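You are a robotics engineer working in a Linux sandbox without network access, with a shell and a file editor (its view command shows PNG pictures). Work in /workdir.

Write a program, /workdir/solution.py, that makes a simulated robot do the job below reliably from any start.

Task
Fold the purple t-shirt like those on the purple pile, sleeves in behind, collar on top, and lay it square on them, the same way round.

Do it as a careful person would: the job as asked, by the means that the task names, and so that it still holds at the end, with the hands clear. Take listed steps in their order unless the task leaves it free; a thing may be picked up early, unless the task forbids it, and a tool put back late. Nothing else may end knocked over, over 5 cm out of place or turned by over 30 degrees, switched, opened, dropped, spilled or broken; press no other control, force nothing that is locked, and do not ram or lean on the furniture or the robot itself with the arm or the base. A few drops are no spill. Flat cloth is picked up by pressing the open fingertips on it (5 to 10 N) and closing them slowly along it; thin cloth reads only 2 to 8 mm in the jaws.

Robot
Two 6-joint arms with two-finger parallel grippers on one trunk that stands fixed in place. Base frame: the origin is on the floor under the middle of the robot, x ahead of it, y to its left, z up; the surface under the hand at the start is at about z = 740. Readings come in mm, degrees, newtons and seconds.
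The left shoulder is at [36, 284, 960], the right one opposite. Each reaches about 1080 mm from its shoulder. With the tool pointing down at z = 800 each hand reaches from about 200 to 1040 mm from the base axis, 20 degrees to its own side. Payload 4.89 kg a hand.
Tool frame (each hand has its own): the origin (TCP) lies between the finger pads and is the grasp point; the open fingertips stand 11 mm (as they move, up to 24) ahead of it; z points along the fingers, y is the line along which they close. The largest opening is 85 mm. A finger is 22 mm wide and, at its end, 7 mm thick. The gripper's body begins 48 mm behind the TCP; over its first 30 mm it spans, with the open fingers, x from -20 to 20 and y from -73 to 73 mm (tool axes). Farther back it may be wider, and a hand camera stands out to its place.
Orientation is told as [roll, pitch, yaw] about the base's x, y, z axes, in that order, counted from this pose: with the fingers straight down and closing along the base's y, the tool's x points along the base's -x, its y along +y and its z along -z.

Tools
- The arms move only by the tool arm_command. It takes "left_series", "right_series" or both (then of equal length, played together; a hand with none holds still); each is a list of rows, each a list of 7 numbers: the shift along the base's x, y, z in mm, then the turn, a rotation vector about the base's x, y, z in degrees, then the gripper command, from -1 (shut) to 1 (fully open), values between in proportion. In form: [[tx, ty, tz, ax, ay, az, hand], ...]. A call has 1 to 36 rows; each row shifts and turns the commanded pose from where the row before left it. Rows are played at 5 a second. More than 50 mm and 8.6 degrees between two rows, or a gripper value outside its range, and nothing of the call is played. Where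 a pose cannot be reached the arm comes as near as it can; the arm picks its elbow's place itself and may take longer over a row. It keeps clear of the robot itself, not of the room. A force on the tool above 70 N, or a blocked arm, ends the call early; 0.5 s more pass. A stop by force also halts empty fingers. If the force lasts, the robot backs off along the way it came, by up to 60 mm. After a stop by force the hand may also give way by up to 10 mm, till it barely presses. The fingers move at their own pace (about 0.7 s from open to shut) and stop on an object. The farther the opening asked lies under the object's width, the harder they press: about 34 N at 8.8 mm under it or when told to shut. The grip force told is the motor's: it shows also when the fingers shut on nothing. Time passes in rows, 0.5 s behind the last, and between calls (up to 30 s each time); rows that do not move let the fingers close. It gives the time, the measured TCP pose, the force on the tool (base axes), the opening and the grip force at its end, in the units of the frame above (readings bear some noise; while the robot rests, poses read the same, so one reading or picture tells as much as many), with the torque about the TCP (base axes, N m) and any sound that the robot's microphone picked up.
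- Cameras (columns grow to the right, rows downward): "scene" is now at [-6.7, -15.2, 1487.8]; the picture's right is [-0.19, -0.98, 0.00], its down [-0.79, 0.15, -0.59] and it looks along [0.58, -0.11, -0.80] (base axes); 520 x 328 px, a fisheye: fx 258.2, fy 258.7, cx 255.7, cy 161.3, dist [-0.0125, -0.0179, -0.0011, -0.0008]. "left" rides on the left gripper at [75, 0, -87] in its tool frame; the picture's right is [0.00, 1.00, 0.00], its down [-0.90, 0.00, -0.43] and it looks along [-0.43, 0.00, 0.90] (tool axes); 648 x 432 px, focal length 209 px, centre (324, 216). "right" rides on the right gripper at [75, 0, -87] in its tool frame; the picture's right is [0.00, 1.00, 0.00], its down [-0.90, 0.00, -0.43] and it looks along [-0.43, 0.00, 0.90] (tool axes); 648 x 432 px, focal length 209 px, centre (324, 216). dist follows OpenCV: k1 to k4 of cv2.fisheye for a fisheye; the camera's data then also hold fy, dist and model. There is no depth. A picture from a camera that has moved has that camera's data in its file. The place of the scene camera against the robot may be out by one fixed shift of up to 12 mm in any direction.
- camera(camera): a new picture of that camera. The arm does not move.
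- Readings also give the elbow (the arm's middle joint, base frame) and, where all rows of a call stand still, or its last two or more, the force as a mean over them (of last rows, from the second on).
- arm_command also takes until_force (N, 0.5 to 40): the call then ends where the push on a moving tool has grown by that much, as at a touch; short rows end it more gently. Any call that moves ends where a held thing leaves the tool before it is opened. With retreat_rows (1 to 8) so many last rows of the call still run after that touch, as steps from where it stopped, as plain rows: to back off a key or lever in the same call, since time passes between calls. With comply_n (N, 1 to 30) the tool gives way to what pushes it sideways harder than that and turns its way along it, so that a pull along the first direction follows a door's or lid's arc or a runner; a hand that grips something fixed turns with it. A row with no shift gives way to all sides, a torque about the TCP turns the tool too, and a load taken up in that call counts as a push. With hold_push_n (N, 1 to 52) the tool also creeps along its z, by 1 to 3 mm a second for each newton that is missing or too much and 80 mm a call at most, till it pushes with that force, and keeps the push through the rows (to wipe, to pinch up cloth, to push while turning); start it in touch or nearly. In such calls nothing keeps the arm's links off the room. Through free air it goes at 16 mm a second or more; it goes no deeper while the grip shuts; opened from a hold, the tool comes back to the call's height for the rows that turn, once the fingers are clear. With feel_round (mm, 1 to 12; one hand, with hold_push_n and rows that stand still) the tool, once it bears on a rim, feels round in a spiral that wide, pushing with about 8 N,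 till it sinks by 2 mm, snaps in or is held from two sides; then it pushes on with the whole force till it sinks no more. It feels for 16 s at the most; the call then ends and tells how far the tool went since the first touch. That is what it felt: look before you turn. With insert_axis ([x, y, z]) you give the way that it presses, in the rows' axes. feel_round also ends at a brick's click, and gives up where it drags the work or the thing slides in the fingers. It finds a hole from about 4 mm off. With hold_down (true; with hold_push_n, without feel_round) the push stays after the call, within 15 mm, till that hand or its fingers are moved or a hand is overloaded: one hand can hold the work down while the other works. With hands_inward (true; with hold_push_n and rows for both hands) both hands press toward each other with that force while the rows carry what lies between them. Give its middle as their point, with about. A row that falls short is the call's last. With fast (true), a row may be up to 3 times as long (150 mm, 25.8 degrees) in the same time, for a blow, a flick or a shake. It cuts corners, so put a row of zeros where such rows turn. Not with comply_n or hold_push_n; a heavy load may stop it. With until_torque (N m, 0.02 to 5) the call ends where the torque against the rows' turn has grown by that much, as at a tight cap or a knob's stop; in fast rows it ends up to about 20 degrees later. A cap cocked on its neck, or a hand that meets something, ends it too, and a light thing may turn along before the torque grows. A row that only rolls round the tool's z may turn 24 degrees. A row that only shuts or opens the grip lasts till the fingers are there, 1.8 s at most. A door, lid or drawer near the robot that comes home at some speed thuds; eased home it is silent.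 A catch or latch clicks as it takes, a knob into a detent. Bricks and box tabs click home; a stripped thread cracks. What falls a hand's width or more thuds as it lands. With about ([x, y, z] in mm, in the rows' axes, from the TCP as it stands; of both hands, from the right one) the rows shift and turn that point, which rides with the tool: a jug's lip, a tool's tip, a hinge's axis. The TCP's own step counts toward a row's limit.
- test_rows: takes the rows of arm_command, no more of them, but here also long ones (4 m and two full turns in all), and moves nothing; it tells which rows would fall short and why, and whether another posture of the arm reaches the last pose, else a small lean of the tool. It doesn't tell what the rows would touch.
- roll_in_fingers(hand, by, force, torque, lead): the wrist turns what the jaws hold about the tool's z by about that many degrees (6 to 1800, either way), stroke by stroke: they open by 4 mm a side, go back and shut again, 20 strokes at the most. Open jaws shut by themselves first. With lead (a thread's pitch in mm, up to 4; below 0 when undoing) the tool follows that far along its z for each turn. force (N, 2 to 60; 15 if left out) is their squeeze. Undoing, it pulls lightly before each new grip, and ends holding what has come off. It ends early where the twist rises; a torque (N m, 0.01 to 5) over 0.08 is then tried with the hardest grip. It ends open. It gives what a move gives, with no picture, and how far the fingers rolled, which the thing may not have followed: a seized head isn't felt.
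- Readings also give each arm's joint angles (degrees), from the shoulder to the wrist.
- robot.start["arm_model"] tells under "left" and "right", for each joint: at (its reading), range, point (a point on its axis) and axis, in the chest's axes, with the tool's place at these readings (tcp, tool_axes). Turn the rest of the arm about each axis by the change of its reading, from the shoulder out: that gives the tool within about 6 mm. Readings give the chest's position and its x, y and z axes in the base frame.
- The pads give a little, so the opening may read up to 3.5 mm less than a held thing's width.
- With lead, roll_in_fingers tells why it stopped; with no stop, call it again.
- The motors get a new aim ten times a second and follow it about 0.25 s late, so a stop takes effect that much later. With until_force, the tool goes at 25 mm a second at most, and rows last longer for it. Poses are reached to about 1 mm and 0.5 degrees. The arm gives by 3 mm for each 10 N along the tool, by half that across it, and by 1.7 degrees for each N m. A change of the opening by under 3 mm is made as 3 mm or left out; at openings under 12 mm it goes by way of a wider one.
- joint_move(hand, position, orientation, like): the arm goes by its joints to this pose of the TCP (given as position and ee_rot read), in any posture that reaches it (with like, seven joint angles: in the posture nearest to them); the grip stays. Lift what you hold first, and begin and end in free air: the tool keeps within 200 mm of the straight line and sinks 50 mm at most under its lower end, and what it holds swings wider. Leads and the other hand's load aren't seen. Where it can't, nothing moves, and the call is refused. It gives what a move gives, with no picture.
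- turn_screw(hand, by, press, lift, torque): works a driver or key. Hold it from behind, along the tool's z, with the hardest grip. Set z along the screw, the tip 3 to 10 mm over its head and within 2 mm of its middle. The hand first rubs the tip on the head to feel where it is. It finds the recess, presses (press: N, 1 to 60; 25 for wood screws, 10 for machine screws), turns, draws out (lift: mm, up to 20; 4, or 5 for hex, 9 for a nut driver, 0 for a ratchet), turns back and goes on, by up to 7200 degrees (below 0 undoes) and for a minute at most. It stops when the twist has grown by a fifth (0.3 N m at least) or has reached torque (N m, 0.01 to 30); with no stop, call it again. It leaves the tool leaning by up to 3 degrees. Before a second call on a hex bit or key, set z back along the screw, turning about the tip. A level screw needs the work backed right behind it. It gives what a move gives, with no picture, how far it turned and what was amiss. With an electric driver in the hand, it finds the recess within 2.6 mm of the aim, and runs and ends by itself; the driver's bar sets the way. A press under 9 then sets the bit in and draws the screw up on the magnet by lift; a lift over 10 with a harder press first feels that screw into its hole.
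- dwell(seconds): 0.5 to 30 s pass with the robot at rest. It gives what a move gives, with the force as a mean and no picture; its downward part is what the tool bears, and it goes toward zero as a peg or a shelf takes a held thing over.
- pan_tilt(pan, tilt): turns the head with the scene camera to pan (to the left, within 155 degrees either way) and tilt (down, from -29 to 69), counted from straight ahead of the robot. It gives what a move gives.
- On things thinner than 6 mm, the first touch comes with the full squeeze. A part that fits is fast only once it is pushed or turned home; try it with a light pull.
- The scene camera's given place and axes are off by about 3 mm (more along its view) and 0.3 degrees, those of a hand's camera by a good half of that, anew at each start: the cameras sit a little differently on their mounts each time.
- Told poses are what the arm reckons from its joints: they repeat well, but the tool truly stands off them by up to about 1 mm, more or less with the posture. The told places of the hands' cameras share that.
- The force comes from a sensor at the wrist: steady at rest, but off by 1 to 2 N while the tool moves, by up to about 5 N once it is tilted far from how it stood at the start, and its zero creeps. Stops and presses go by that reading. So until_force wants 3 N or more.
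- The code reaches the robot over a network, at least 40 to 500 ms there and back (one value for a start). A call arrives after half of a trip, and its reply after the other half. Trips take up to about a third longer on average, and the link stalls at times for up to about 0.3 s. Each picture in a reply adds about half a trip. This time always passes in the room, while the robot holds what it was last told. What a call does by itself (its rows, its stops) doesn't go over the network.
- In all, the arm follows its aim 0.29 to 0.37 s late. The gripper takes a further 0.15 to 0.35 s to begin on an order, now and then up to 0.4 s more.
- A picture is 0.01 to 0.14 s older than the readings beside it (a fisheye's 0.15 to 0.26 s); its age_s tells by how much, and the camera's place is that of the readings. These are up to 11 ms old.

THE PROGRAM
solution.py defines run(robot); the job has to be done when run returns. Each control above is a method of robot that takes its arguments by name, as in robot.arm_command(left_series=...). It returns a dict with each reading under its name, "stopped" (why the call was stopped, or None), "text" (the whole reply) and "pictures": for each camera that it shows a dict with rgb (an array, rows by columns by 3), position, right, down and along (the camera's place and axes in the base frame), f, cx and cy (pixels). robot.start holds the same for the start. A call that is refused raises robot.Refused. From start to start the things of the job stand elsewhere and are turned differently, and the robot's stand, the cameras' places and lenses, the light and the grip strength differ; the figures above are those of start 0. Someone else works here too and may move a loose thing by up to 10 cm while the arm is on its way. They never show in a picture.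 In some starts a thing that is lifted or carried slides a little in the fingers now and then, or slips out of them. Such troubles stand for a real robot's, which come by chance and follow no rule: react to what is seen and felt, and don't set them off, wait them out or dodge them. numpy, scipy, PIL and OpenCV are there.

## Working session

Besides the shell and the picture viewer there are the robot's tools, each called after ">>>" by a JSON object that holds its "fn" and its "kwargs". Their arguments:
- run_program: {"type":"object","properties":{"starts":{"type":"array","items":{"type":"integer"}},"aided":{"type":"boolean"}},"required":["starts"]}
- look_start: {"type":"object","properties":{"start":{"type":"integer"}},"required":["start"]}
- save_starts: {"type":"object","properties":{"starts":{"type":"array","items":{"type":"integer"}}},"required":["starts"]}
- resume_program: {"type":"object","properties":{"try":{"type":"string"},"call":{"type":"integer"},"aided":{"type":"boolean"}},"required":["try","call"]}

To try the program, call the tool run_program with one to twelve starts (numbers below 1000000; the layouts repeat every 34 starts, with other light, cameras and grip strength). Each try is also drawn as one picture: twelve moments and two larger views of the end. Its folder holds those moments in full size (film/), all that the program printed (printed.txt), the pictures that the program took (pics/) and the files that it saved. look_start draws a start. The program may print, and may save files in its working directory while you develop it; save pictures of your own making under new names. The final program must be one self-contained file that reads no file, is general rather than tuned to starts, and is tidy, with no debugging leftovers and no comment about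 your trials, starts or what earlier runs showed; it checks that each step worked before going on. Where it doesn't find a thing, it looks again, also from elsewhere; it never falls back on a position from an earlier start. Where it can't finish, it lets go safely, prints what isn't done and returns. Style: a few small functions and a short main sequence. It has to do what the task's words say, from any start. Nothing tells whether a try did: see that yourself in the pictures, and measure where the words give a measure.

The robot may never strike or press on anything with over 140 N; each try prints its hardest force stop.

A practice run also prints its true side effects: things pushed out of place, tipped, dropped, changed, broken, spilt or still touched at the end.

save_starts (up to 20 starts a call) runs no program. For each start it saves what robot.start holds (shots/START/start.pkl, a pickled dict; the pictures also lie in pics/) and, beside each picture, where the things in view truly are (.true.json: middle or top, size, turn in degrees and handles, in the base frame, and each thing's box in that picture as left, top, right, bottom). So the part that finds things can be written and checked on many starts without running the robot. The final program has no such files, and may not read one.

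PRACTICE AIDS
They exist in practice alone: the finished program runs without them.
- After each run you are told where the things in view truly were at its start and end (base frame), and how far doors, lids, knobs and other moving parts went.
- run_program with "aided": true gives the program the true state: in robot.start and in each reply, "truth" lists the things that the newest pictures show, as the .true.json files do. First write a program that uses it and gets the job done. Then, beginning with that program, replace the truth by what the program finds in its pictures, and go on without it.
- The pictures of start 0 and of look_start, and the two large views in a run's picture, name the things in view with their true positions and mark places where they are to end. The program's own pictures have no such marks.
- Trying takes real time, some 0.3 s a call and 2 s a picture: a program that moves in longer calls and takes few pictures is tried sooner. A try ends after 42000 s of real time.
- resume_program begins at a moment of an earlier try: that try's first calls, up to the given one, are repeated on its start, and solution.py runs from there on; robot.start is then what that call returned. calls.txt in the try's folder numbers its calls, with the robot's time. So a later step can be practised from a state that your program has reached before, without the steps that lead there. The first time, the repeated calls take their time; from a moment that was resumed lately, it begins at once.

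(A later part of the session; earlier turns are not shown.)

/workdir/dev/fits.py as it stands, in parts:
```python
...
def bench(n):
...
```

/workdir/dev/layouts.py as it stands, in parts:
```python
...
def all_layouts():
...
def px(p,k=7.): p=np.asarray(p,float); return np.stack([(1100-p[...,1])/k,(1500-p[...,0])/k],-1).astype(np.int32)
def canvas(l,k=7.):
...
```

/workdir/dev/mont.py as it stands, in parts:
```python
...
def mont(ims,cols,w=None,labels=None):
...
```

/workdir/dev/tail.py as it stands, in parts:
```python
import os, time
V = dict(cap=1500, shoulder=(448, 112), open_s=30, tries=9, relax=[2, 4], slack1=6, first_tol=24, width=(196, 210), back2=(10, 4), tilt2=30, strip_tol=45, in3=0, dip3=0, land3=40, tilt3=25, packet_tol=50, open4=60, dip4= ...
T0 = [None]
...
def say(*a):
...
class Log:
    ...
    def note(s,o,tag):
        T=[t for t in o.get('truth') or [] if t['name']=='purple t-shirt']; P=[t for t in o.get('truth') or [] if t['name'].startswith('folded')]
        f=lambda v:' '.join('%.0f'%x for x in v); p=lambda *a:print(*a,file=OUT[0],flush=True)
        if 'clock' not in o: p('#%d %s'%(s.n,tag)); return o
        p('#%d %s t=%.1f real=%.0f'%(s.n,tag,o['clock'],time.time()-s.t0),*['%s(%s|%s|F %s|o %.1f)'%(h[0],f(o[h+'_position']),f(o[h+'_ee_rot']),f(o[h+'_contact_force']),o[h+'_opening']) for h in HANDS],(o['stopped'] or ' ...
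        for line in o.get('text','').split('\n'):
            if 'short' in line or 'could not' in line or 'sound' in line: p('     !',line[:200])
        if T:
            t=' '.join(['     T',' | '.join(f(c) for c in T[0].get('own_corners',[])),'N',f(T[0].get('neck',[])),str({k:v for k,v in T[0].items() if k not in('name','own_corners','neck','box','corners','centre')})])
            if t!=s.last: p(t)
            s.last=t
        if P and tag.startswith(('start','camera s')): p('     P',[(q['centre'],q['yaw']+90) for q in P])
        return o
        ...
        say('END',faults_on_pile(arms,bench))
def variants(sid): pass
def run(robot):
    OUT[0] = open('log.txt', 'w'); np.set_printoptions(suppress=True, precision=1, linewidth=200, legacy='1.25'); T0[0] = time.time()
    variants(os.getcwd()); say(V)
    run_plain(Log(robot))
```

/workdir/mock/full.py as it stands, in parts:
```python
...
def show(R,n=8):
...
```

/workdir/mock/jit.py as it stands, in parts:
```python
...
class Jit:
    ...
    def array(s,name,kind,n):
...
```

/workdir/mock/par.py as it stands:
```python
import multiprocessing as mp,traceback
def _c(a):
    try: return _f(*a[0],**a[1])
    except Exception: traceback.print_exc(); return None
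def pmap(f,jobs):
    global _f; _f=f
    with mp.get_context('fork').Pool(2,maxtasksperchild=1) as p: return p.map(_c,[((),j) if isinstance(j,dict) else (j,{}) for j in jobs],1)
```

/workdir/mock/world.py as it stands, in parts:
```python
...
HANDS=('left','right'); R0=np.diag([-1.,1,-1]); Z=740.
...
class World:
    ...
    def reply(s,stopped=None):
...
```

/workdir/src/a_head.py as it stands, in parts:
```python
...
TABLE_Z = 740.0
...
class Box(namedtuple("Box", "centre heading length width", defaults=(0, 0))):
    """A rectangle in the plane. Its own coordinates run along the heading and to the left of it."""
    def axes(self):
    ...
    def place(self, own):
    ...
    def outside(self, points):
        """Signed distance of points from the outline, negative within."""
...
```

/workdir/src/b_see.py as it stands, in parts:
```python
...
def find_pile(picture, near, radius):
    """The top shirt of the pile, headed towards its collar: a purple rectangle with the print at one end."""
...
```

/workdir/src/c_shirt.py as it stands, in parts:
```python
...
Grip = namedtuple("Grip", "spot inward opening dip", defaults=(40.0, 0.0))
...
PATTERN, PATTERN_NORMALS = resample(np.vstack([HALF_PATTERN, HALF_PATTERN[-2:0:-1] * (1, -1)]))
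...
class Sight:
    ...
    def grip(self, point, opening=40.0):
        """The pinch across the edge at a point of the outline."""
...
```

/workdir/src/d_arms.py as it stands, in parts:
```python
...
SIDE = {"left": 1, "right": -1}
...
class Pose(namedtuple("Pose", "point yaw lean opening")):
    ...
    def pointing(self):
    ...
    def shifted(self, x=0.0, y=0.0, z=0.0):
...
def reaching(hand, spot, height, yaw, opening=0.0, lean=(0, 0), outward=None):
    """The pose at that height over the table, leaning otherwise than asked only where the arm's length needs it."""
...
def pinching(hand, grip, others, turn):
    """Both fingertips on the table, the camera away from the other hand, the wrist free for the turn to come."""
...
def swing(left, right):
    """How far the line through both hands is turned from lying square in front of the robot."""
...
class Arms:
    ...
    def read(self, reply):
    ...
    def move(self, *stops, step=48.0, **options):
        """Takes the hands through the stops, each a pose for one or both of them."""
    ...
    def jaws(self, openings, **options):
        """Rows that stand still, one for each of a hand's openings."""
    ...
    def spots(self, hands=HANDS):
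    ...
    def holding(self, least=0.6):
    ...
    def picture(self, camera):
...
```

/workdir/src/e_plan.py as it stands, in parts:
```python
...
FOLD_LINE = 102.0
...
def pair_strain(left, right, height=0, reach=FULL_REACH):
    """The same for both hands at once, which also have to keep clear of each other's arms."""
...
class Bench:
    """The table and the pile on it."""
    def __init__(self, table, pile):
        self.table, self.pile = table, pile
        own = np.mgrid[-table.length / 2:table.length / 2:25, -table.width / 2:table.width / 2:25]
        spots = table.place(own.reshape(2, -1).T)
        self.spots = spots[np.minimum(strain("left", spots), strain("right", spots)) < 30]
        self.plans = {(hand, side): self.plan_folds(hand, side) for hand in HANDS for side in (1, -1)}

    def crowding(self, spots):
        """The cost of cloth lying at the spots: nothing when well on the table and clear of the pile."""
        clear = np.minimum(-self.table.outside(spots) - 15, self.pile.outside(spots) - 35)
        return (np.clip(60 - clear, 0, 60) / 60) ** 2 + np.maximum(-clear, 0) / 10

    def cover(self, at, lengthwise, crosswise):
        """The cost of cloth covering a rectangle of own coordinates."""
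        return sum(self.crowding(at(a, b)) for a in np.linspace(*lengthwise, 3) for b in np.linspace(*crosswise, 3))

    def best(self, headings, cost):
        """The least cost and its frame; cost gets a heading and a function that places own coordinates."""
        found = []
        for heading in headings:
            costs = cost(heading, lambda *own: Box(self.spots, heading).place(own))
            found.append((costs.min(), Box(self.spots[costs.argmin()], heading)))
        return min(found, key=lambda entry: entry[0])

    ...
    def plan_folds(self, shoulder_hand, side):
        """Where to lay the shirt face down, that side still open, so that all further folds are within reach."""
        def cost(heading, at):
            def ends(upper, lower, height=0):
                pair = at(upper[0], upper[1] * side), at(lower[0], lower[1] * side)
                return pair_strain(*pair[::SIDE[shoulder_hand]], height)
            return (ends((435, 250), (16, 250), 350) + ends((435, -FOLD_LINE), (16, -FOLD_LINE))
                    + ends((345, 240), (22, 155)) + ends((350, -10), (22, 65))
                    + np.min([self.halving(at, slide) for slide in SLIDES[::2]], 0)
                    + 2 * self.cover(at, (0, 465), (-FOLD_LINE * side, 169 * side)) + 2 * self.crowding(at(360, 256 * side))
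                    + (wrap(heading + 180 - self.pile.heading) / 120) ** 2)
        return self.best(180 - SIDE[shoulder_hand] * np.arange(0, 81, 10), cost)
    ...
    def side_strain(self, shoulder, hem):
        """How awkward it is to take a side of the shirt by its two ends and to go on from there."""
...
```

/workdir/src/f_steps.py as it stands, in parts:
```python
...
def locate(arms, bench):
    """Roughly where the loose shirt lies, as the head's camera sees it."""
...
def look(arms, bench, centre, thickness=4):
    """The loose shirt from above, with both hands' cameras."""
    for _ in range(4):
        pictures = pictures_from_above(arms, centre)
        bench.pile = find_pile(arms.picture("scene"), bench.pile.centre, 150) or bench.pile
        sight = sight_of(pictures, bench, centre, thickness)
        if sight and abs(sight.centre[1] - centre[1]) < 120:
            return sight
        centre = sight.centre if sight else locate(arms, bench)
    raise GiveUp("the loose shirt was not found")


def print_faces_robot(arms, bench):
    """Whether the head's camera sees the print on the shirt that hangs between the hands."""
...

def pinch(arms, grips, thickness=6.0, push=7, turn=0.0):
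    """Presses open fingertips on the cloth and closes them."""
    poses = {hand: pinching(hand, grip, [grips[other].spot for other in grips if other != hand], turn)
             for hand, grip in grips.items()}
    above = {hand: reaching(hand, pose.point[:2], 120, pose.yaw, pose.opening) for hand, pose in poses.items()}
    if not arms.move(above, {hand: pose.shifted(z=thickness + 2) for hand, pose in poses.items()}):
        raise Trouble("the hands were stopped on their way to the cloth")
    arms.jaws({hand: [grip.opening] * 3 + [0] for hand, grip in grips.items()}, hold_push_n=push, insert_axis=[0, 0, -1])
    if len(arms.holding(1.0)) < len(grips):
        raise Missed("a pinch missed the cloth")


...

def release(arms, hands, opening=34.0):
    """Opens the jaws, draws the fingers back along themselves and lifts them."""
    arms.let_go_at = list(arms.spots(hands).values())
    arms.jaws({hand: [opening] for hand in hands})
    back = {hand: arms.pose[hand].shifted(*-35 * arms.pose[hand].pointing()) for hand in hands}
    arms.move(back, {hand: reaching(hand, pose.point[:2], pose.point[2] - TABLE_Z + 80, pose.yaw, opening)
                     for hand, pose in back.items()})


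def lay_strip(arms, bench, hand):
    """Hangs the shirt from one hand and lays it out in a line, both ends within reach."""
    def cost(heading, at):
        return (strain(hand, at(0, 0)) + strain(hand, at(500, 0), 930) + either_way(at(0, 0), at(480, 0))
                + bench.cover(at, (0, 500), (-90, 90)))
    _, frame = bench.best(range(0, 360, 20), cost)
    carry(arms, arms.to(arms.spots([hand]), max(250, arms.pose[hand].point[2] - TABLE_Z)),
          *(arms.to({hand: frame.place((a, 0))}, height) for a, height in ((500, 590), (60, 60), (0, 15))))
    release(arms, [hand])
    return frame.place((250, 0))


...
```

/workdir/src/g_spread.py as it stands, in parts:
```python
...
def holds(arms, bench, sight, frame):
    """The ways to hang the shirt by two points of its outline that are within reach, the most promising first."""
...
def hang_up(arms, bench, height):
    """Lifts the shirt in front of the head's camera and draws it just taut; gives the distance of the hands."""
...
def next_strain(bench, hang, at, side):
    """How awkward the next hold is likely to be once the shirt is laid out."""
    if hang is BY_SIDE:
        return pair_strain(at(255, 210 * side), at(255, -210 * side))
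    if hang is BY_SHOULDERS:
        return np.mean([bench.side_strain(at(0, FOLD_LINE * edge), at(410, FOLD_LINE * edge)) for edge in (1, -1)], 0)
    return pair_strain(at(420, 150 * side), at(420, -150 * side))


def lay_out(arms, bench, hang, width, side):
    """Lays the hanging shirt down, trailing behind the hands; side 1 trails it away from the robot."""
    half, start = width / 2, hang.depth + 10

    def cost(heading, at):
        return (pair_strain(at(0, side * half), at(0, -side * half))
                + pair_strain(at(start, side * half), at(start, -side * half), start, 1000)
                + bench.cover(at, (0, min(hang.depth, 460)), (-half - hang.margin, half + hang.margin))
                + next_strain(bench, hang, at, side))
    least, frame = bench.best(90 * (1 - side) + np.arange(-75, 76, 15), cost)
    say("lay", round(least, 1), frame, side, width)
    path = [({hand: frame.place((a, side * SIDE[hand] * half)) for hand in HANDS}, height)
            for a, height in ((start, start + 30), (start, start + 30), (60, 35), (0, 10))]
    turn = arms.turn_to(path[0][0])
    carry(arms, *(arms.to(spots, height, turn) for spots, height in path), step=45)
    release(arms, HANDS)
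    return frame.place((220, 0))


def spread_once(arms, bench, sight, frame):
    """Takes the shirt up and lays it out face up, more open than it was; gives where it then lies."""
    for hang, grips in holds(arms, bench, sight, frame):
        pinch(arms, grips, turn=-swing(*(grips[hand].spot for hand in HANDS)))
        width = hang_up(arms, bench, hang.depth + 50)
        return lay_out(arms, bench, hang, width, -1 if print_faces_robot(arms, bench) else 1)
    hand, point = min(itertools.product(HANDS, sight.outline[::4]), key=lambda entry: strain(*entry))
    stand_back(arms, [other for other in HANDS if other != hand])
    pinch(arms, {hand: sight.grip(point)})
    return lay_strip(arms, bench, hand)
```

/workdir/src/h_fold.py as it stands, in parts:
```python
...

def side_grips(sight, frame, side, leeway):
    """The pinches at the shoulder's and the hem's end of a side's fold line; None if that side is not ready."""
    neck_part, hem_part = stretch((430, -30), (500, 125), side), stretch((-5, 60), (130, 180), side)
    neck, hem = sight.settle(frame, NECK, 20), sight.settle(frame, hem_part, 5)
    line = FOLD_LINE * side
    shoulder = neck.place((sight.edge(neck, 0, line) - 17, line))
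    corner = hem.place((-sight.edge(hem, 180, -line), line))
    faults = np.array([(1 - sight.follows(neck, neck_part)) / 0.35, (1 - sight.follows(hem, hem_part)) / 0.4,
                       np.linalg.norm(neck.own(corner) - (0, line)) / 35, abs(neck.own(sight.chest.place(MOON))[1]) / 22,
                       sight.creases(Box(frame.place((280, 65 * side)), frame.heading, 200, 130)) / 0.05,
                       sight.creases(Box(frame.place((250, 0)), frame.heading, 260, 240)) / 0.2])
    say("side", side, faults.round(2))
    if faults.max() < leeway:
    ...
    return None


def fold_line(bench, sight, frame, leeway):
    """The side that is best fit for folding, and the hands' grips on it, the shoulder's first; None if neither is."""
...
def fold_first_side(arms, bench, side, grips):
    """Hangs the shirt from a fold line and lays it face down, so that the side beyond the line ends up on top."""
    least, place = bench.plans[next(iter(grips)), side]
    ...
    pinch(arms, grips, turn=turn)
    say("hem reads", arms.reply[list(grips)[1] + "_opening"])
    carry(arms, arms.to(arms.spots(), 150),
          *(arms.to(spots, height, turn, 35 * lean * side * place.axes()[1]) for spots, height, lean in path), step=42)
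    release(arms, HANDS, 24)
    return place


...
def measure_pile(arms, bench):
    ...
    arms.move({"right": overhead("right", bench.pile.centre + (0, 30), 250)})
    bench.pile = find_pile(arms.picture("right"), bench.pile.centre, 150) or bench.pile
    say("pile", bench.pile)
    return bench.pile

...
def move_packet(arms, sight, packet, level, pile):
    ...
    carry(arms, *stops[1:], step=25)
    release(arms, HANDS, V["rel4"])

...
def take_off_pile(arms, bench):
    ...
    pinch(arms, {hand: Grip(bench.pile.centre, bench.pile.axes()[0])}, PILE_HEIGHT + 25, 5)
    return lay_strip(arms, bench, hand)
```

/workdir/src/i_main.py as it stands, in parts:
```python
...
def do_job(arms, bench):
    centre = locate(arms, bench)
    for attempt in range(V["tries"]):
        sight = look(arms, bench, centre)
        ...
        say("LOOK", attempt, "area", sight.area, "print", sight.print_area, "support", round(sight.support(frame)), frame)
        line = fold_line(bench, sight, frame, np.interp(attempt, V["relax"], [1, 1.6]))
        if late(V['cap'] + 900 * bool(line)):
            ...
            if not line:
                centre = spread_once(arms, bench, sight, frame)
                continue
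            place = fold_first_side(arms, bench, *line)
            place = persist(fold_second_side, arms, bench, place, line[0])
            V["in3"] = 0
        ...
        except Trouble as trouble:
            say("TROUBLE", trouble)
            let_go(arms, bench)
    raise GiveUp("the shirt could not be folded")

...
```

View /tmp/m.png

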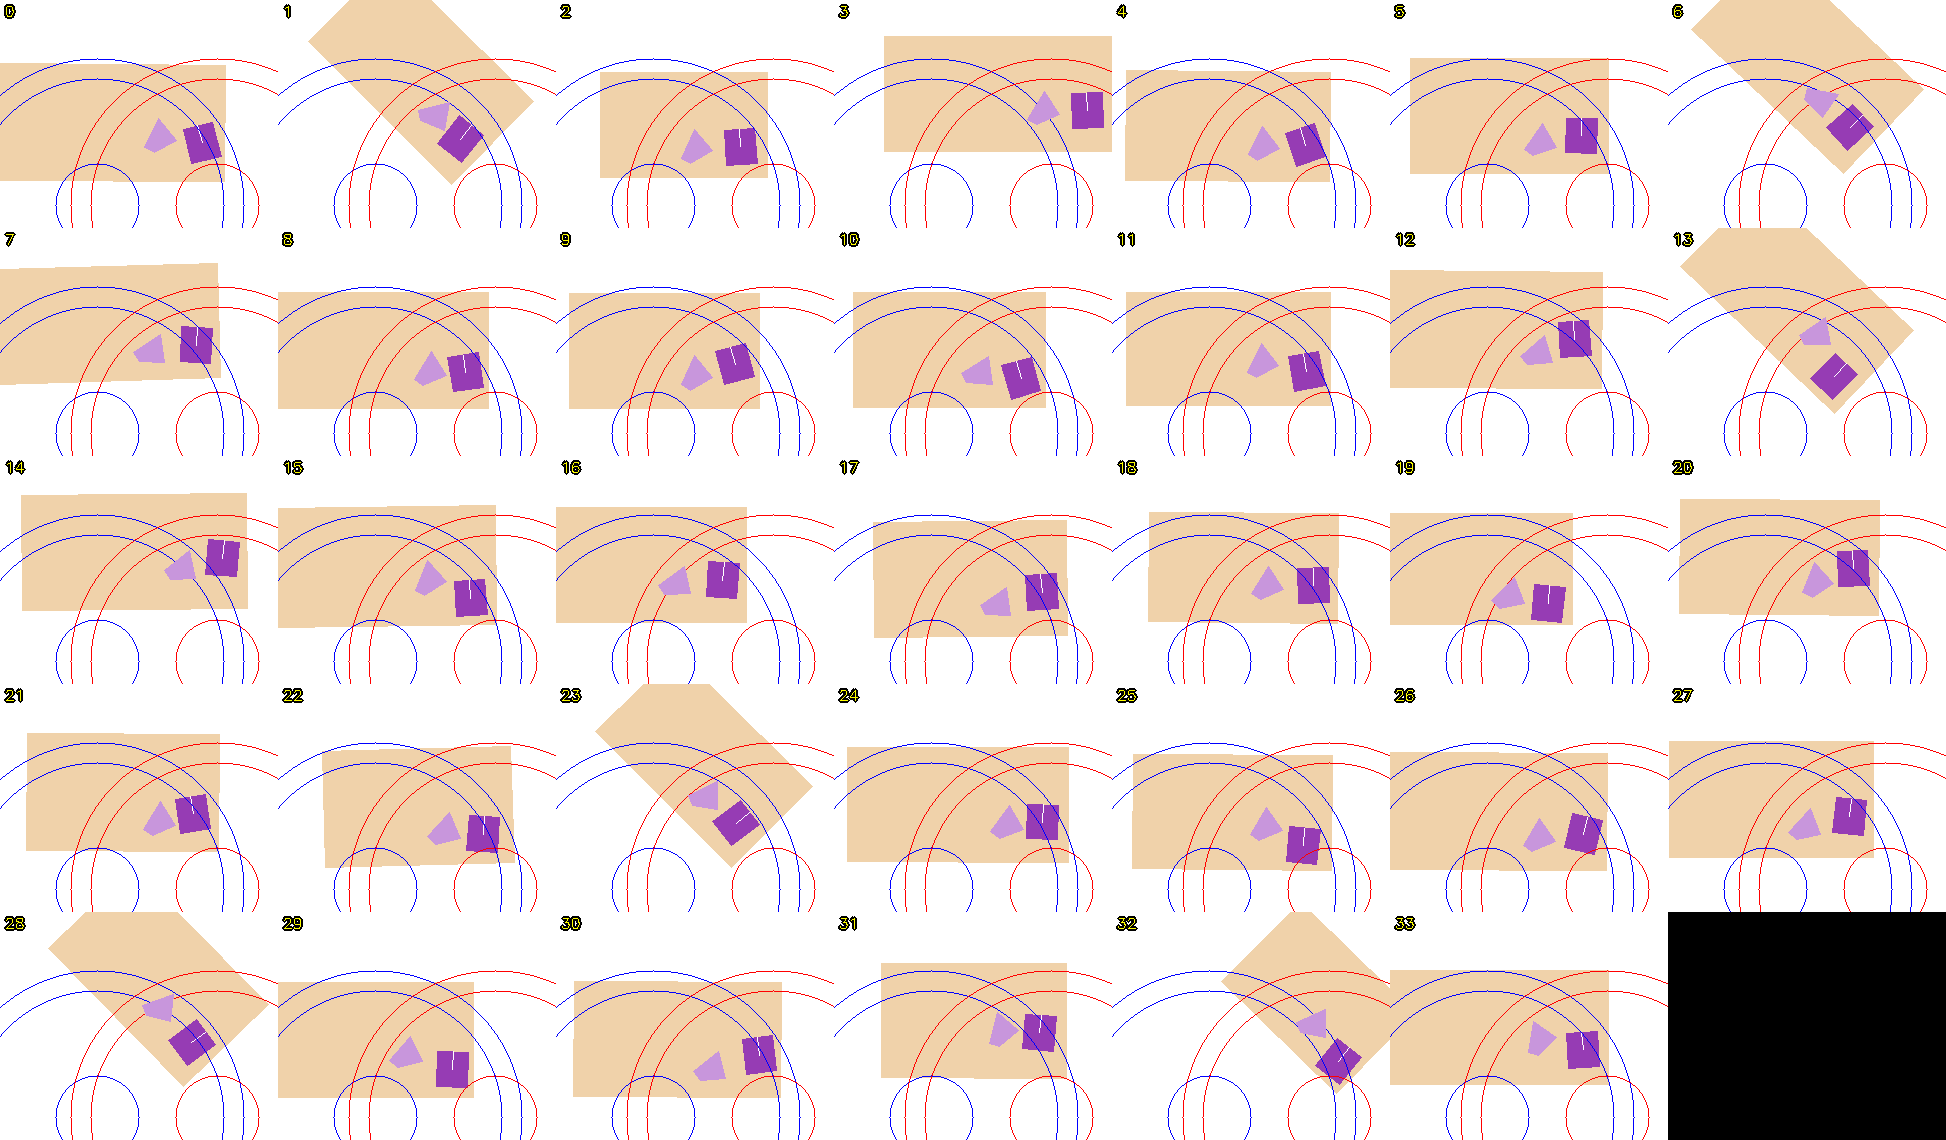

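```bash
cd /workdir; python3 - <<'E'
import re
s=open('src/e_plan.py').read()
old=s[s.index("    def crowding(self, spots):"):s.index("    def best(self, headings, cost):")]
new='''    def crowding(self, spots):
        """The cost of cloth lying at the spots: nothing when well on the table and clear of the pile."""
        from_edge, from_pile = -self.table.outside(spots), self.pile.outside(spots)
        return ((np.clip(70 - np.minimum(from_edge, from_pile - 25), 0, 70) / 40) ** 2
                + np.maximum(-from_edge, 0) / 6 + np.maximum(25 - from_pile, 0) / 2)

    def cover(self, at, lengthwise, crosswise):
        """The cost of cloth covering a rectangle of own coordinates."""
        ticks = (np.linspace(low, high, int(abs(high - low) / 70) + 2) for low, high in (lengthwise, crosswise))
        return self.crowding(np.array([at(a, b) for a, b in itertools.product(*ticks)])).max(0)

'''
open('src/e_plan.py','w').write(s.replace(old,new))
E
python3 dev/mk.py dev/tail.py; cat > dev/plans.py <<'E'
import sys,time;sys.path[:0]=['/workdir/dev','/workdir/mock','/workdir']
from layouts import all_layouts,canvas,px,mont
import numpy as np,cv2,solution as S
from multiprocessing import Pool
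K=7.
def draw(im,frame,poly,col): cv2.polylines(im,[px(frame.place(poly),K)],True,col,1)
def lay(bench,hang,width,side):
    return S.plan_lay(bench,hang,width,side)
def one(n):
    l=all_layouts()[n]; t=time.time(); b=S.Bench(S.Box(*l['table']),S.Box(l['pile'][0],l['pile'][1],215,200)); t=time.time()-t; ims=[]; txt=f'{n} t{t:.1f} '
    for hang,w in ((S.BY_ANY,460),(S.BY_HEM,330),(S.BY_SHOULDERS,220),(S.BY_SIDE,430)):
        im=canvas(l,K)
        for side,col in ((1,(0,120,0)),(-1,(0,0,0))):
            c,f=lay(b,hang,w,side); m=w/2+hang.margin; d=min(hang.depth,460)
            draw(im,f,[(0,m),(d,m),(d,-m),(0,-m)],col)
            for h,cc in zip(S.HANDS,((255,0,0),(0,0,255))): cv2.circle(im,px(f.place((0,side*S.SIDE[h]*w/2)),K),3,cc,-1)
            txt+='%5.1f'%c
        txt+=' |'; ims.append(im)
    for hand in S.HANDS:
        im=canvas(l,K)
        for side,col in ((1,(0,120,0)),(-1,(0,0,0))):
            c,f=b.plans[hand,side]; draw(im,f,S.PATTERN[S.PATTERN[:,1]*side>-102],col); txt+='%5.1f'%c
        ims.append(im)
    return txt,ims
if __name__=='__main__':
    ns=[int(a) for a in sys.argv[1:]] or range(34)
    R=Pool(8).map(one,ns)
    print('any+- | hem | shoulders | side | left+- right+-')
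    for t,_ in R: print(t)
    cv2.imwrite('/tmp/m.png',mont(sum((i for _,i in R),[]),6,None,[n for n in ns for _ in range(6)]))
E
python3 - <<'E'
s=open('/workdir/src/g_spread.py').read()
old=s[s.index("def lay_out("):s.index("    say(\"lay\"")]
new='''def plan_lay(bench, hang, width, side):
    """Where to lay the hanging shirt, and the cost of that; side 1 trails it away from the robot."""
    half, start = width / 2, hang.depth + 10

    def cost(heading, at):
        return (pair_strain(at(0, side * half), at(0, -side * half))
                + pair_strain(at(start, side * half), at(start, -side * half), start, 1000)
                + bench.cover(at, (0, min(hang.depth, 460)), (-half - hang.margin, half + hang.margin))
                + next_strain(bench, hang, at, side))
    return bench.best(90 * (1 - side) + np.arange(-75, 76, 15), cost)


def lay_out(arms, bench, hang, width, side):
    """Lays the hanging shirt down, trailing behind the hands."""
    half, start = width / 2, hang.depth + 10
    least, frame = plan_lay(bench, hang, width, side)
'''
open('/workdir/src/g_spread.py','w').write(s.replace(old,new))
E
python3 dev/mk.py dev/tail.py; nproc; python3 dev/plans.py; rm -f /tmp/m.png;  python3 dev/plans.py 1 6 13 23 28 32 >/dev/null
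```

```text
2
any+- | hem | shoulders | side | left+- right+-
0 t41.3   0.0  0.0 |  0.0  0.0 |  0.1  0.5 |  0.0  0.0 |  0.2  0.5  0.5  0.8
1 t9.2  42.2 18.7 | 36.4  8.4 | 30.7  4.2 | 15.7  5.4 | 14.7 17.3  4.4  5.4
2 t15.1   0.2  0.0 |  0.1  0.0 |  0.5  0.8 |  0.0  0.0 |  0.8  3.1  1.0  1.8
3 t15.3   1.6  0.2 |  1.5  0.4 |  1.7  1.2 |  0.2  0.0 |  2.0  2.9  2.8  2.0
4 t19.3   0.1  0.0 |  0.0  0.0 |  0.2  0.7 |  0.0  0.0 |  0.4  1.1  0.8  1.2
5 t16.1   0.3  0.0 |  0.2  0.0 |  0.3  0.8 |  0.0  0.0 |  0.7  2.9  1.0  1.4
6 t12.1  47.4 28.0 | 47.5 21.0 | 48.7 19.8 | 36.4 18.1 | 21.8 53.9 18.3 20.9
7 t14.9   2.7  0.5 |  2.6  0.7 |  8.4  2.8 |  0.5  0.2 |  9.1 32.2  3.1  2.3
8 t39.1   0.1  0.0 |  0.1  0.0 |  0.3  0.7 |  0.0  0.0 |  0.5  1.8  0.8  1.7
9 t14.7   0.2  0.0 |  0.3  0.0 |  1.2  2.8 |  0.0  0.0 |  1.7  9.8  1.2  3.3
10 t18.7   0.1  0.0 |  0.1  0.0 |  0.3  0.6 |  0.0  0.0 |  0.6  1.7  0.9  1.3
11 t16.2   0.2  0.0 |  0.1  0.0 |  0.2  0.7 |  0.0  0.0 |  0.4  1.3  0.8  1.4
12 t17.2   1.7  0.4 |  1.7  0.6 |  9.5  5.2 |  0.3  0.1 | 10.8 31.7  2.3  2.9
13 t10.6  41.4  5.8 | 29.5  5.5 | 12.4  3.9 |  5.6  2.6 | 18.6 17.8  4.5  5.6
14 t17.8   1.3  0.1 |  1.3  0.3 |  1.6  1.1 |  0.1  0.0 |  2.2  5.0  2.6  1.8
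15 t41.9   0.5  0.1 |  0.5  0.0 |  0.3  1.1 |  0.0  0.0 |  0.7  3.6  1.1  1.4
16 t18.0   2.3  0.7 |  2.1  0.8 | 21.0 20.8 |  0.5  0.2 | 22.6 38.2  2.7  7.7
17 t19.2   0.1  0.0 |  0.0  0.0 |  0.1  0.2 |  0.0  0.0 |  0.1  0.6  0.3  0.4
18 t15.6   0.4  0.1 |  0.3  0.0 |  0.3  0.8 |  0.0  0.0 |  0.9  3.2  1.1  1.1
19 t15.4   2.1  1.0 |  1.5  0.9 | 16.2  4.9 |  0.5  0.2 | 13.9 44.1  3.2  6.1
20 t15.7   2.0  0.4 |  2.1  0.6 | 10.8  6.3 |  0.4  0.2 | 12.0 33.0  2.3  2.9
21 t16.1   0.6  0.1 |  0.6  0.1 |  0.5  1.5 |  0.0  0.0 |  1.3  6.4  1.2  1.3
22 t14.4   0.1  0.0 |  0.0  0.0 |  0.0  0.1 |  0.0  0.0 |  0.1  0.3  0.2  0.8
23 t10.8  46.5 22.2 | 42.2  9.6 | 29.5  4.6 | 21.5  7.5 | 14.6 22.4  7.4  7.7
24 t17.1   0.1  0.0 |  0.1  0.0 |  0.1  0.3 |  0.0  0.0 |  0.1  0.5  0.4  0.5
25 t15.6   0.0  0.0 |  0.0  0.0 |  0.1  0.8 |  0.0  0.0 |  0.1  0.4  0.8  1.0
26 t33.6   0.0  0.0 |  0.0  0.0 |  0.1  0.7 |  0.0  0.0 |  0.1  0.5  0.8  1.1
27 t4.5   0.5  0.0 |  0.5  0.1 |  1.0  2.5 |  0.0  0.0 |  1.6  7.9  1.3  2.2
28 t10.1  48.1 30.9 | 47.0 22.5 | 47.3 24.7 | 35.2 20.2 | 15.9 31.5 27.6 23.0
29 t11.7   0.1  0.1 |  0.1  0.0 |  0.9  0.5 |  0.0  0.0 |  1.8  3.5  1.4  2.2
30 t15.9   0.0  0.0 |  0.0  0.0 |  0.0  0.2 |  0.0  0.0 |  0.1  0.4  0.3  0.6
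31 t8.3   0.3  0.1 |  0.4  0.0 |  0.3  0.5 |  0.0  0.0 |  0.9  3.1  1.2  1.0
32 t8.4  25.8 11.6 | 14.6  4.6 | 31.0 13.1 |  7.5  3.4 |  7.6  7.2 66.2 25.5
33 t10.5   0.4  0.0 |  0.3  0.0 |  0.2  0.8 |  0.0  0.0 |  0.7  2.6  1.0  1.3
```

View /tmp/m.png

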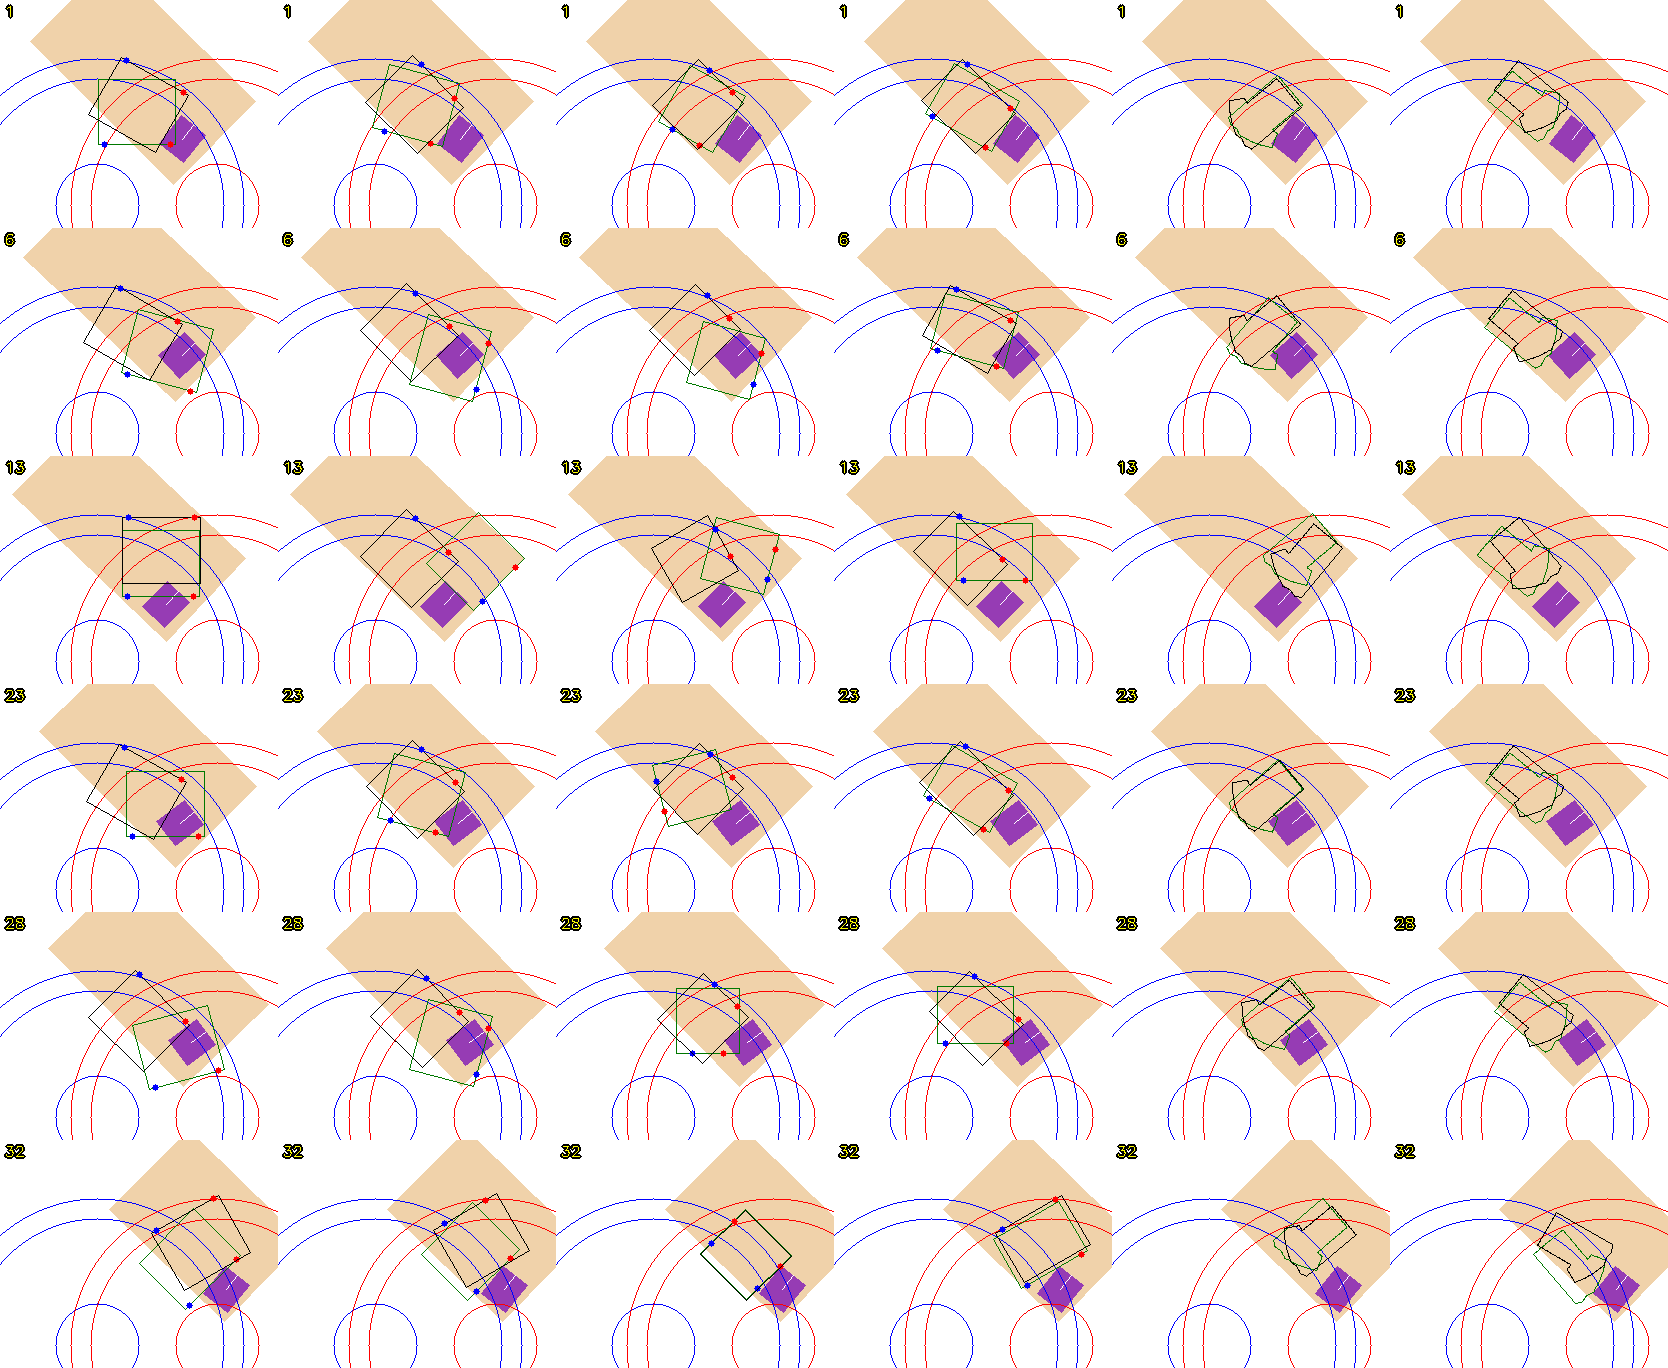

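```bash
cd /workdir; python3 - <<'E'
def sub(f,*pairs):
    s=open(f).read()
    for a,b in zip(pairs[::2],pairs[1::2]):
        assert s.count(a)==1,(f,a,s.count(a)); s=s.replace(a,b)
    open(f,'w').write(s)
sub('src/e_plan.py',
"""        self.table, self.pile = table, pile
""","""        self.table, self.planned_for = table, None
""",
"""        self.plans = {(hand, side): self.plan_folds(hand, side) for hand in HANDS for side in (1, -1)}
""","""        self.note_pile(pile)

    def note_pile(self, pile):
        \"\"\"Takes in where the pile was seen, if it was, and plans anew when it has been moved.\"\"\"
        self.pile = pile or self.pile
        if self.planned_for is None or np.linalg.norm(self.pile.centre - self.planned_for) > 30:
            self.planned_for = self.pile.centre
            self.plans = {(hand, side): self.plan_folds(hand, side) for hand in HANDS for side in (1, -1)}
""",
"np.maximum(25 - from_pile, 0) / 2)","np.maximum(25 - from_pile, 0) / 2 + np.maximum(-from_pile, 0))",
"""                    + 2 * self.cover(at, (0, 465), (-FOLD_LINE * side, 169 * side)) + 2 * self.crowding(at(360, 256 * side))
""","""                    + self.cover(at, (0, 465), (-FOLD_LINE * side, 169 * side)) + self.cover(at, (265, 360), (210 * side, 256 * side))
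""")
sub('src/f_steps.py',
"""bench.pile = find_pile(arms.picture("scene"), bench.pile.centre, 150) or bench.pile""","""bench.note_pile(find_pile(arms.picture("scene"), bench.pile.centre, 150))""",
"""    if len(arms.holding(1.0)) < len(grips):""","""    if set(grips) - set(arms.holding(1.0)):""",
'''def release(arms, hands, opening=34.0):
    """Opens the jaws, draws the fingers back along themselves and lifts them."""
    arms.let_go_at = list(arms.spots(hands).values())
    arms.jaws({hand: [opening] for hand in hands})
    back = {hand: arms.pose[hand].shifted(*-35 * arms.pose[hand].pointing()) for hand in hands}
    arms.move(back, {hand: reaching(hand, pose.point[:2], pose.point[2] - TABLE_Z + 80, pose.yaw, opening)
                     for hand, pose in back.items()})
''','''def release(arms, hands, opening=34.0, brush=None):
    """Opens the jaws and lifts the fingers out of the cloth, either along themselves or brushing it flat that way."""
    arms.let_go_at = list(arms.spots(hands).values())
    arms.jaws({hand: [opening] for hand in hands})
    back = {hand: arms.pose[hand].shifted(*(-35 * arms.pose[hand].pointing() if brush is None else (*brush, 14))) for hand in hands}
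    arms.move(back, {hand: reaching(hand, pose.point[:2], pose.point[2] - TABLE_Z + 80, pose.yaw, opening)
                     for hand, pose in back.items()})
''',
"def lay_strip(arms, bench, hand):","def lay_strip(arms, bench, hand, lift=250):",
"max(250, arms.pose[hand].point[2] - TABLE_Z)","max(lift, arms.pose[hand].point[2] - TABLE_Z)")
sub('src/g_spread.py',
"        return np.mean([bench.side_strain(at(0, FOLD_LINE * edge), at(410, FOLD_LINE * edge)) for edge in (1, -1)], 0)",
"        return np.mean([np.minimum(bench.side_strain(at(0, FOLD_LINE * edge), at(430, FOLD_LINE * edge)), 12) for edge in (1, -1)], 0)",
"                + next_strain(bench, hang, at, side))","                + np.minimum(next_strain(bench, hang, at, side), 12))",
'''def lay_out(arms, bench, hang, width, side):
    """Lays the hanging shirt down, trailing behind the hands."""
    half, start = width / 2, hang.depth + 10
    least, frame = plan_lay(bench, hang, width, side)
''','''def lay_out(arms, bench, hang, width):
    """Lays the hanging shirt down, trailing behind the hands, face up if there is room for that."""
    half, start = width / 2, hang.depth + 10
    face_up = -1 if print_faces_robot(arms, bench) else 1
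    plans = {side: plan_lay(bench, hang, width, side) for side in (1, -1)}
    side = min(plans, key=lambda side: plans[side][0] + 12 * (side != face_up))
    least, frame = plans[side]
''',
'''say("lay", round(least, 1), frame, side, width)''','''say("lay", round(least, 1), frame, side, face_up, width)''',
'''def spread_once(arms, bench, sight, frame):
    """Takes the shirt up and lays it out face up, more open than it was; gives where it then lies."""
    for hang, grips in holds(arms, bench, sight, frame):
        pinch(arms, grips, turn=-swing(*(grips[hand].spot for hand in HANDS)))
        width = hang_up(arms, bench, hang.depth + 50)
        return lay_out(arms, bench, hang, width, -1 if print_faces_robot(arms, bench) else 1)
''','''def spread_once(arms, bench, sight, frame, passed_over):
    """Takes the shirt up and lays it out more open than it was, passing over so many holds; gives where it then lies."""
    for hang, grips in holds(arms, bench, sight, frame)[passed_over:]:
        pinch(arms, grips, turn=-swing(*(grips[hand].spot for hand in HANDS)))
        return lay_out(arms, bench, hang, hang_up(arms, bench, hang.depth + 50))
''')
sub('src/h_fold.py',
'''    say("hem reads", arms.reply[list(grips)[1] + "_opening"])
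''','''    _, (hand, grip) = grips.items()
    say("hem reads", arms.reply[hand + "_opening"])
    if hand not in arms.holding(ONE_LAYER):
        release(arms, [hand], grip.opening)
        pinch(arms, {hand: Grip(grip.spot + 10 * grip.inward, grip.inward, grip.opening + 24)}, turn=turn, beside=grips)
        say("hem reads now", arms.reply[hand + "_opening"])
''',
'''def side_grips(''','''ONE_LAYER = 2.5


def side_grips(''',
'''    release(arms, HANDS, 24)
    return Box(hem.place((115, 0))''','''    release(arms, HANDS, V["rel3"], -V["brush"] * hem.axes()[0] if V["brush"] else None)
    return Box(hem.place((115, 0))''',
'''release(arms, HANDS, V["rel4"])''','''release(arms, HANDS, V["rel4"], V["brush"] * pile.axes()[0] if V["brush"] else None)''',
'''bench.pile = find_pile(arms.picture("right"), bench.pile.centre, 150) or bench.pile''','''bench.note_pile(find_pile(arms.picture("right"), bench.pile.centre, 150))''',
'''    return lay_strip(arms, bench, hand)''','''    return lay_strip(arms, bench, hand, 440)''')
sub('src/f_steps.py',
'''def pinch(arms, grips, thickness=6.0, push=7, turn=0.0):
    """Presses open fingertips on the cloth and closes them."""
    poses = {hand: pinching(hand, grip, [grips[other].spot for other in grips if other != hand], turn)
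''','''def pinch(arms, grips, thickness=6.0, push=7, turn=0.0, beside=None):
    """Presses open fingertips on the cloth and closes them; beside holds the grip that the other hand has taken already."""
    every = beside or grips
    poses = {hand: pinching(hand, grip, [every[other].spot for other in every if other != hand], turn)
''')
sub('src/i_main.py',
"""    centre = locate(arms, bench)
""","""    centre, mishaps = locate(arms, bench), 0
""",
"""        line = fold_line(bench, sight, frame, np.interp(attempt, V["relax"], [1, 1.6]))""","""        line = mishaps < 2 and fold_line(bench, sight, frame, np.interp(attempt, V["relax"], [1, 1.6]))""",
"""                centre = spread_once(arms, bench, sight, frame)
""","""                centre, mishaps = spread_once(arms, bench, sight, frame, mishaps // 2), 0
""",
"""            place = fold_first_side(arms, bench, *line)
""","""            place, mishaps = fold_first_side(arms, bench, *line), 0
""",
"""            say("TROUBLE", trouble)
""","""            say("TROUBLE", trouble)
            mishaps += 1
""")
sub('dev/tail.py',"cap=1500,","cap=3900, brush=0, rel3=24,","tries=9","tries=14","redo=0)","redo=1)",
"def variants(sid): pass","""def variants(sid):
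    n=int(sid.split('start')[-1]) if 'start' in sid else 0
    if n in (102,111,122,133): V.update(land3=30,open4=52,brush=32,rel3=30,rel4=36)
    if n in (106,127): V.update(land3=30,open4=52)""",
"('name','own_corners','neck','box','corners','centre')","('name','own_corners','neck','box')")
E
python3 dev/mk.py dev/tail.py; cat /tmp/r1.py; cat mock/full.py
```

```text
import sys;sys.path.insert(0,'/workdir/mock')
from full import *
show(pmap(one,[dict(n=n,seed=s,flat=f,V=dict(tries=6,redo=r)) for n,s,f,r in((13,1,None,0),(22,2,None,0),(5,3,1,1),(26,4,None,0))]),9)
from world import *
from par import pmap
import time,os,io,re
def heap(W,seed):
    f='/tmp/heap_%d.npy'%seed; c=W.c
    if not os.path.exists(f):
        r=np.random.RandomState(seed); c.flat((5000,5000),r.uniform(0,360),r.choice([-1,1])); c.run(.2); A=c.A; k=r.randint(len(c.tri)); p=c.X[c.tri[k]].mean(0)
        A['AI'][:3]=c.tri[k]; A['AW'][0]=(1/3,1/3,1/3,.3); c.j.set(na=1); ph=r.rand()*6
        path=[p+(0,0,z) for z in np.arange(0,600,7)]; path+=[path[-1]]*30; path+=[p+(45*np.sin(z/55+ph)*min(1,(600-z)/99),45*np.cos(z/55+ph)*min(1,(600-z)/99),z) for z in np.arange(600,40,-4)]
        for a,b in zip(path,path[1:]): A['A0'][0,:3]=a; A['A1'][0,:3]=b; c.run(.02)
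        c.j.set(na=0); c.run(1); np.save(f,c.X.copy()); print('heap',seed,c.cross())
    X=np.load(f); X[:,:2]-=(X[:,:2].min(0)+X[:,:2].max(0))/2; X[:,:2]+=W.tee['centre'][:2]
    while W.pile.outside(X).min()<25: X[:,:2]+=W.pile.axes()[1]*10
    c.put(X); c.run(0.3)
def one(n,seed,V={},flat=None,**kw):
    S=mk.module('/workdir/dev/tail.py'); S.V.update(V); S.OUT[0]=open('/tmp/mock_%d_%d.txt'%(n,seed),'w'); np.set_printoptions(suppress=True,precision=1,linewidth=200)
    W=World(n,seed,**kw); ims=[]
    if flat==1:
        r=np.random.RandomState(seed); B=S.Bench(W.table,W.pile); h=r.uniform(0,360)
        _,F=B.best([h],lambda h,at:10*B.cover(at,(-230,230),(-250,250))+S.strain('left',at(0,0),900)+S.strain('right',at(0,0),1000)); flat=(F.centre,h,r.choice([1,-1]))
    if flat: W.c.flat(*flat); W.c.run(0.3)
    else: heap(W,seed)
    W.begin(); look=S.look
    def spy(*a,**k):
        r=look(*a,**k); ims.append(W.top(half=330,res=2.6)); return r
    S.look=spy; t=time.time(); S.run_plain(S.Log(W)); ims.append(W.top(W.pile.centre,200,400/253))
    print(n,seed,'t=%.0f real=%.0f'%(W.t,time.time()-t),W.notes,W.neat() if W.pile.outside(W.c.X.mean(0))<0 else None,flush=True); return ims
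def show(R,n=8):
    R=[r or [] for r in R]; cv2.imwrite('/tmp/m.png',mont(sum([(r[:n-1]+r[n-1:][-1:]+[np.zeros((9,9,3),np.uint8)]*n)[:n] for r in R],[]),n))
if __name__=='__main__':
    show(pmap(one,[tuple(map(int,a.split(':'))) for a in sys.argv[1:]]))
```

```bash
cd /workdir; cat > /tmp/r1.py <<'E'
import sys;sys.path.insert(0,'/workdir/mock')
from full import *
show(pmap(one,[dict(n=n,seed=s,flat=1,V=dict(tries=4,**v)) for n,s,v in((13,1,dict(redo=0)),(16,2,dict(land3=30,open4=52,brush=32,rel3=30,rel4=36,redo=1)))]),9)
E
rm -f /tmp/m.png; time timeout 560 python3 /tmp/r1.py; grep -h '^==' /tmp/mock_13_1.txt /tmp/mock_16_2.txt | cut -c1-170
```

```text
13 1 t=109 real=105 [(86.0, 'hands collide -13')] {'L': 204, 'W': 214, 'edge': 32, 'out': 20, 'fill': 82, 'zmax': 69, 'zsd': 14, 'neckx': 58, 'necky': -9, 'chest': 84}
Not done: the shirt could not be folded
16 2 t=170 real=254 [(85.3, 'out of reach right [712. 308. 767.]'), (93.6, 'hands collide -3'), (130.4, 'pulling hard left 9'), (145.0, 'pulling hard right 6'), (155.6, 'pulling hard right 7'), (166.6, 'missed pinch left')] None
== LOOK 0 area 167712.5 print 4431.25 support 1611 Box(centre=array([1087.2,   63.2]), heading=np.float64(150.19402742786517), length=0, width=0)
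== side 1 [0.  0.  0.1 0.  0.  0. ]
== side -1 [0.  0.  0.2 0.  0.  0. ]
== holds [(np.float64(0.3), 455), (np.float64(8.3), 400), (np.float64(9.8), 510), (np.float64(10.8), 510), (np.float64(11.1), 510)]
== print pixels 11
== lay 10.2 Box(centre=array([ 617.5, -429.1]), heading=np.int64(45), length=0, width=0) 1 1 224.80072999596618
== LOOK 1 area 157650.0 print 4468.75 support 1241 Box(centre=array([ 922.3, -133.7]), heading=np.float64(224.69395119647857), length=0, width=0)
== side 1 [0.  0.  0.2 0.1 0.  0. ]
== side -1 [0.  0.  0.1 0.1 0.  0. ]
== plan 4.9621559539986135 Box(centre=array([1007.9,  269.6]), heading=np.int64(220), length=0, width=0) -1 ['right', 'left']
== hem reads 2.4000000000000004
== hem reads now 2.4000000000000004
== crease -0.021 125 bent 2.9
== second: middle 89.0 neck [452. -89.] 0.87 seam 242 hem -5 tip [ 355. -251.]
== grips ('right', 'left') [ 343. -132.   17.  -35.] [337. 110.  17.  16.]
== strip Box(centre=array([859.5, 127.5]), heading=np.float64(218.90890593892541), length=np.float64(455.36337730700876), width=np.float64(177.34006987892886)) out 8.0 of
== slide 225 1.7662849837479897 {'left': np.float64(445.4977220469588), 'right': np.float64(453.97512668576064)}
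== hem 8.578184464350256 [-89.3  93.2]
== faults: moon [-44.  -5.] turn -2 out 7 creases 0.058
== packet Box(centre=array([775. ,  57.8]), heading=np.float64(398.15375711490606), length=np.float64(218.70482769285007), width=np.float64(188.71657845589618)) []
== pile Box(centre=array([462.3, -63.2]), heading=np.float64(315.6937395232603), length=np.float64(241.71757292137426), width=np.float64(212.7195658449213))
== corners {'left': array([108.5,  82. ]), 'right': array([109.9, -82. ])}
== faults: moon [-35. -16.] turn -14 out 10 creases 0.15
== END []
== LOOK 0 area 167637.5 print 0.0 support 1611 Box(centre=array([904.5, 300.5]), heading=np.float64(156.99353133502436), length=0, width=0)
== holds [(np.float64(0.2), 455), (np.float64(2.2), 490), (np.float64(8.1), 400), (np.float64(9.7), 510), (np.float64(9.9), 510)]
== print pixels 351
== lay 7.4 Box(centre=array([892., 297.]), heading=np.int64(165), length=0, width=0) -1 -1 222.82182487178923
== LOOK 1 area 164618.75 print 4431.25 support 1401 Box(centre=array([497.5, 393.6]), heading=np.float64(345.47545546405485), length=0, width=0)
== side 1 [0.  0.  0.3 0.2 0.  0. ]
== side -1 [0.  0.  0.4 0.2 0.  0. ]
== plan 7.781209343736462 Box(centre=array([717., 547.]), heading=np.int64(250), length=0, width=0) -1 ['right', 'left']
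== hem reads 2.4000000000000004
== hem reads now 2.4000000000000004
== crease -0.043 128 bent 1.5
== second: middle 91.0 neck [451. -91.] 0.89 seam 250 hem -4 tip [ 357. -251.]
== grips ('right', 'left') [ 345. -134.   18.  -43.] [337. 113.  18.  24.]
== strip Box(centre=array([657.1, 350.5]), heading=np.float64(248.83578129021475), length=np.float64(456.4174242887571), width=np.float64(184.028724323462)) out 9.0 off [
== slide 225 5.106528741936841 {'left': np.float64(449.5333673953132), 'right': np.float64(454.0378233217352)}
== hem 8.79933332214369 [-106.2   75. ]
== faults: moon [-50. -17.] turn 12 out 7 creases 0.044
== packet Box(centre=array([611.3, 262. ]), heading=np.float64(429.51490229300606), length=np.float64(233.23848377904335), width=np.float64(193.73419518112675)) []
== pile Box(centre=array([633.4, -68. ]), heading=np.float64(355.81289272799546), length=np.float64(240.50614246748714), width=np.float64(211.49339928162863))
== corners {'left': array([92.8, 82. ]), 'right': array([116.8, -82. ])}
== END ['its print is not on top']
== LOOK 2 area 32493.75 print 1312.5 support 212 Box(centre=array([526.3, 324.8]), heading=np.float64(325.84409911548767), length=0, width=0)
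== holds [(np.float64(8.2), 510)]
== print pixels 237
== lay 0.4 Box(centre=array([892., 247.]), heading=np.int64(165), length=0, width=0) -1 -1 237.6128174369505
== LOOK 3 area 46225.0 print 3743.75 support 235 Box(centre=array([598.5, -31.2]), heading=np.float64(382.168486749468), length=0, width=0)
== holds [(np.float64(8.0), 510), (np.float64(10.9), 510), (np.float64(11.0), 510)]
== TROUBLE a pinch missed the cloth
real	4m21.547s
user	6m5.563s
sys	0m1.535s
```

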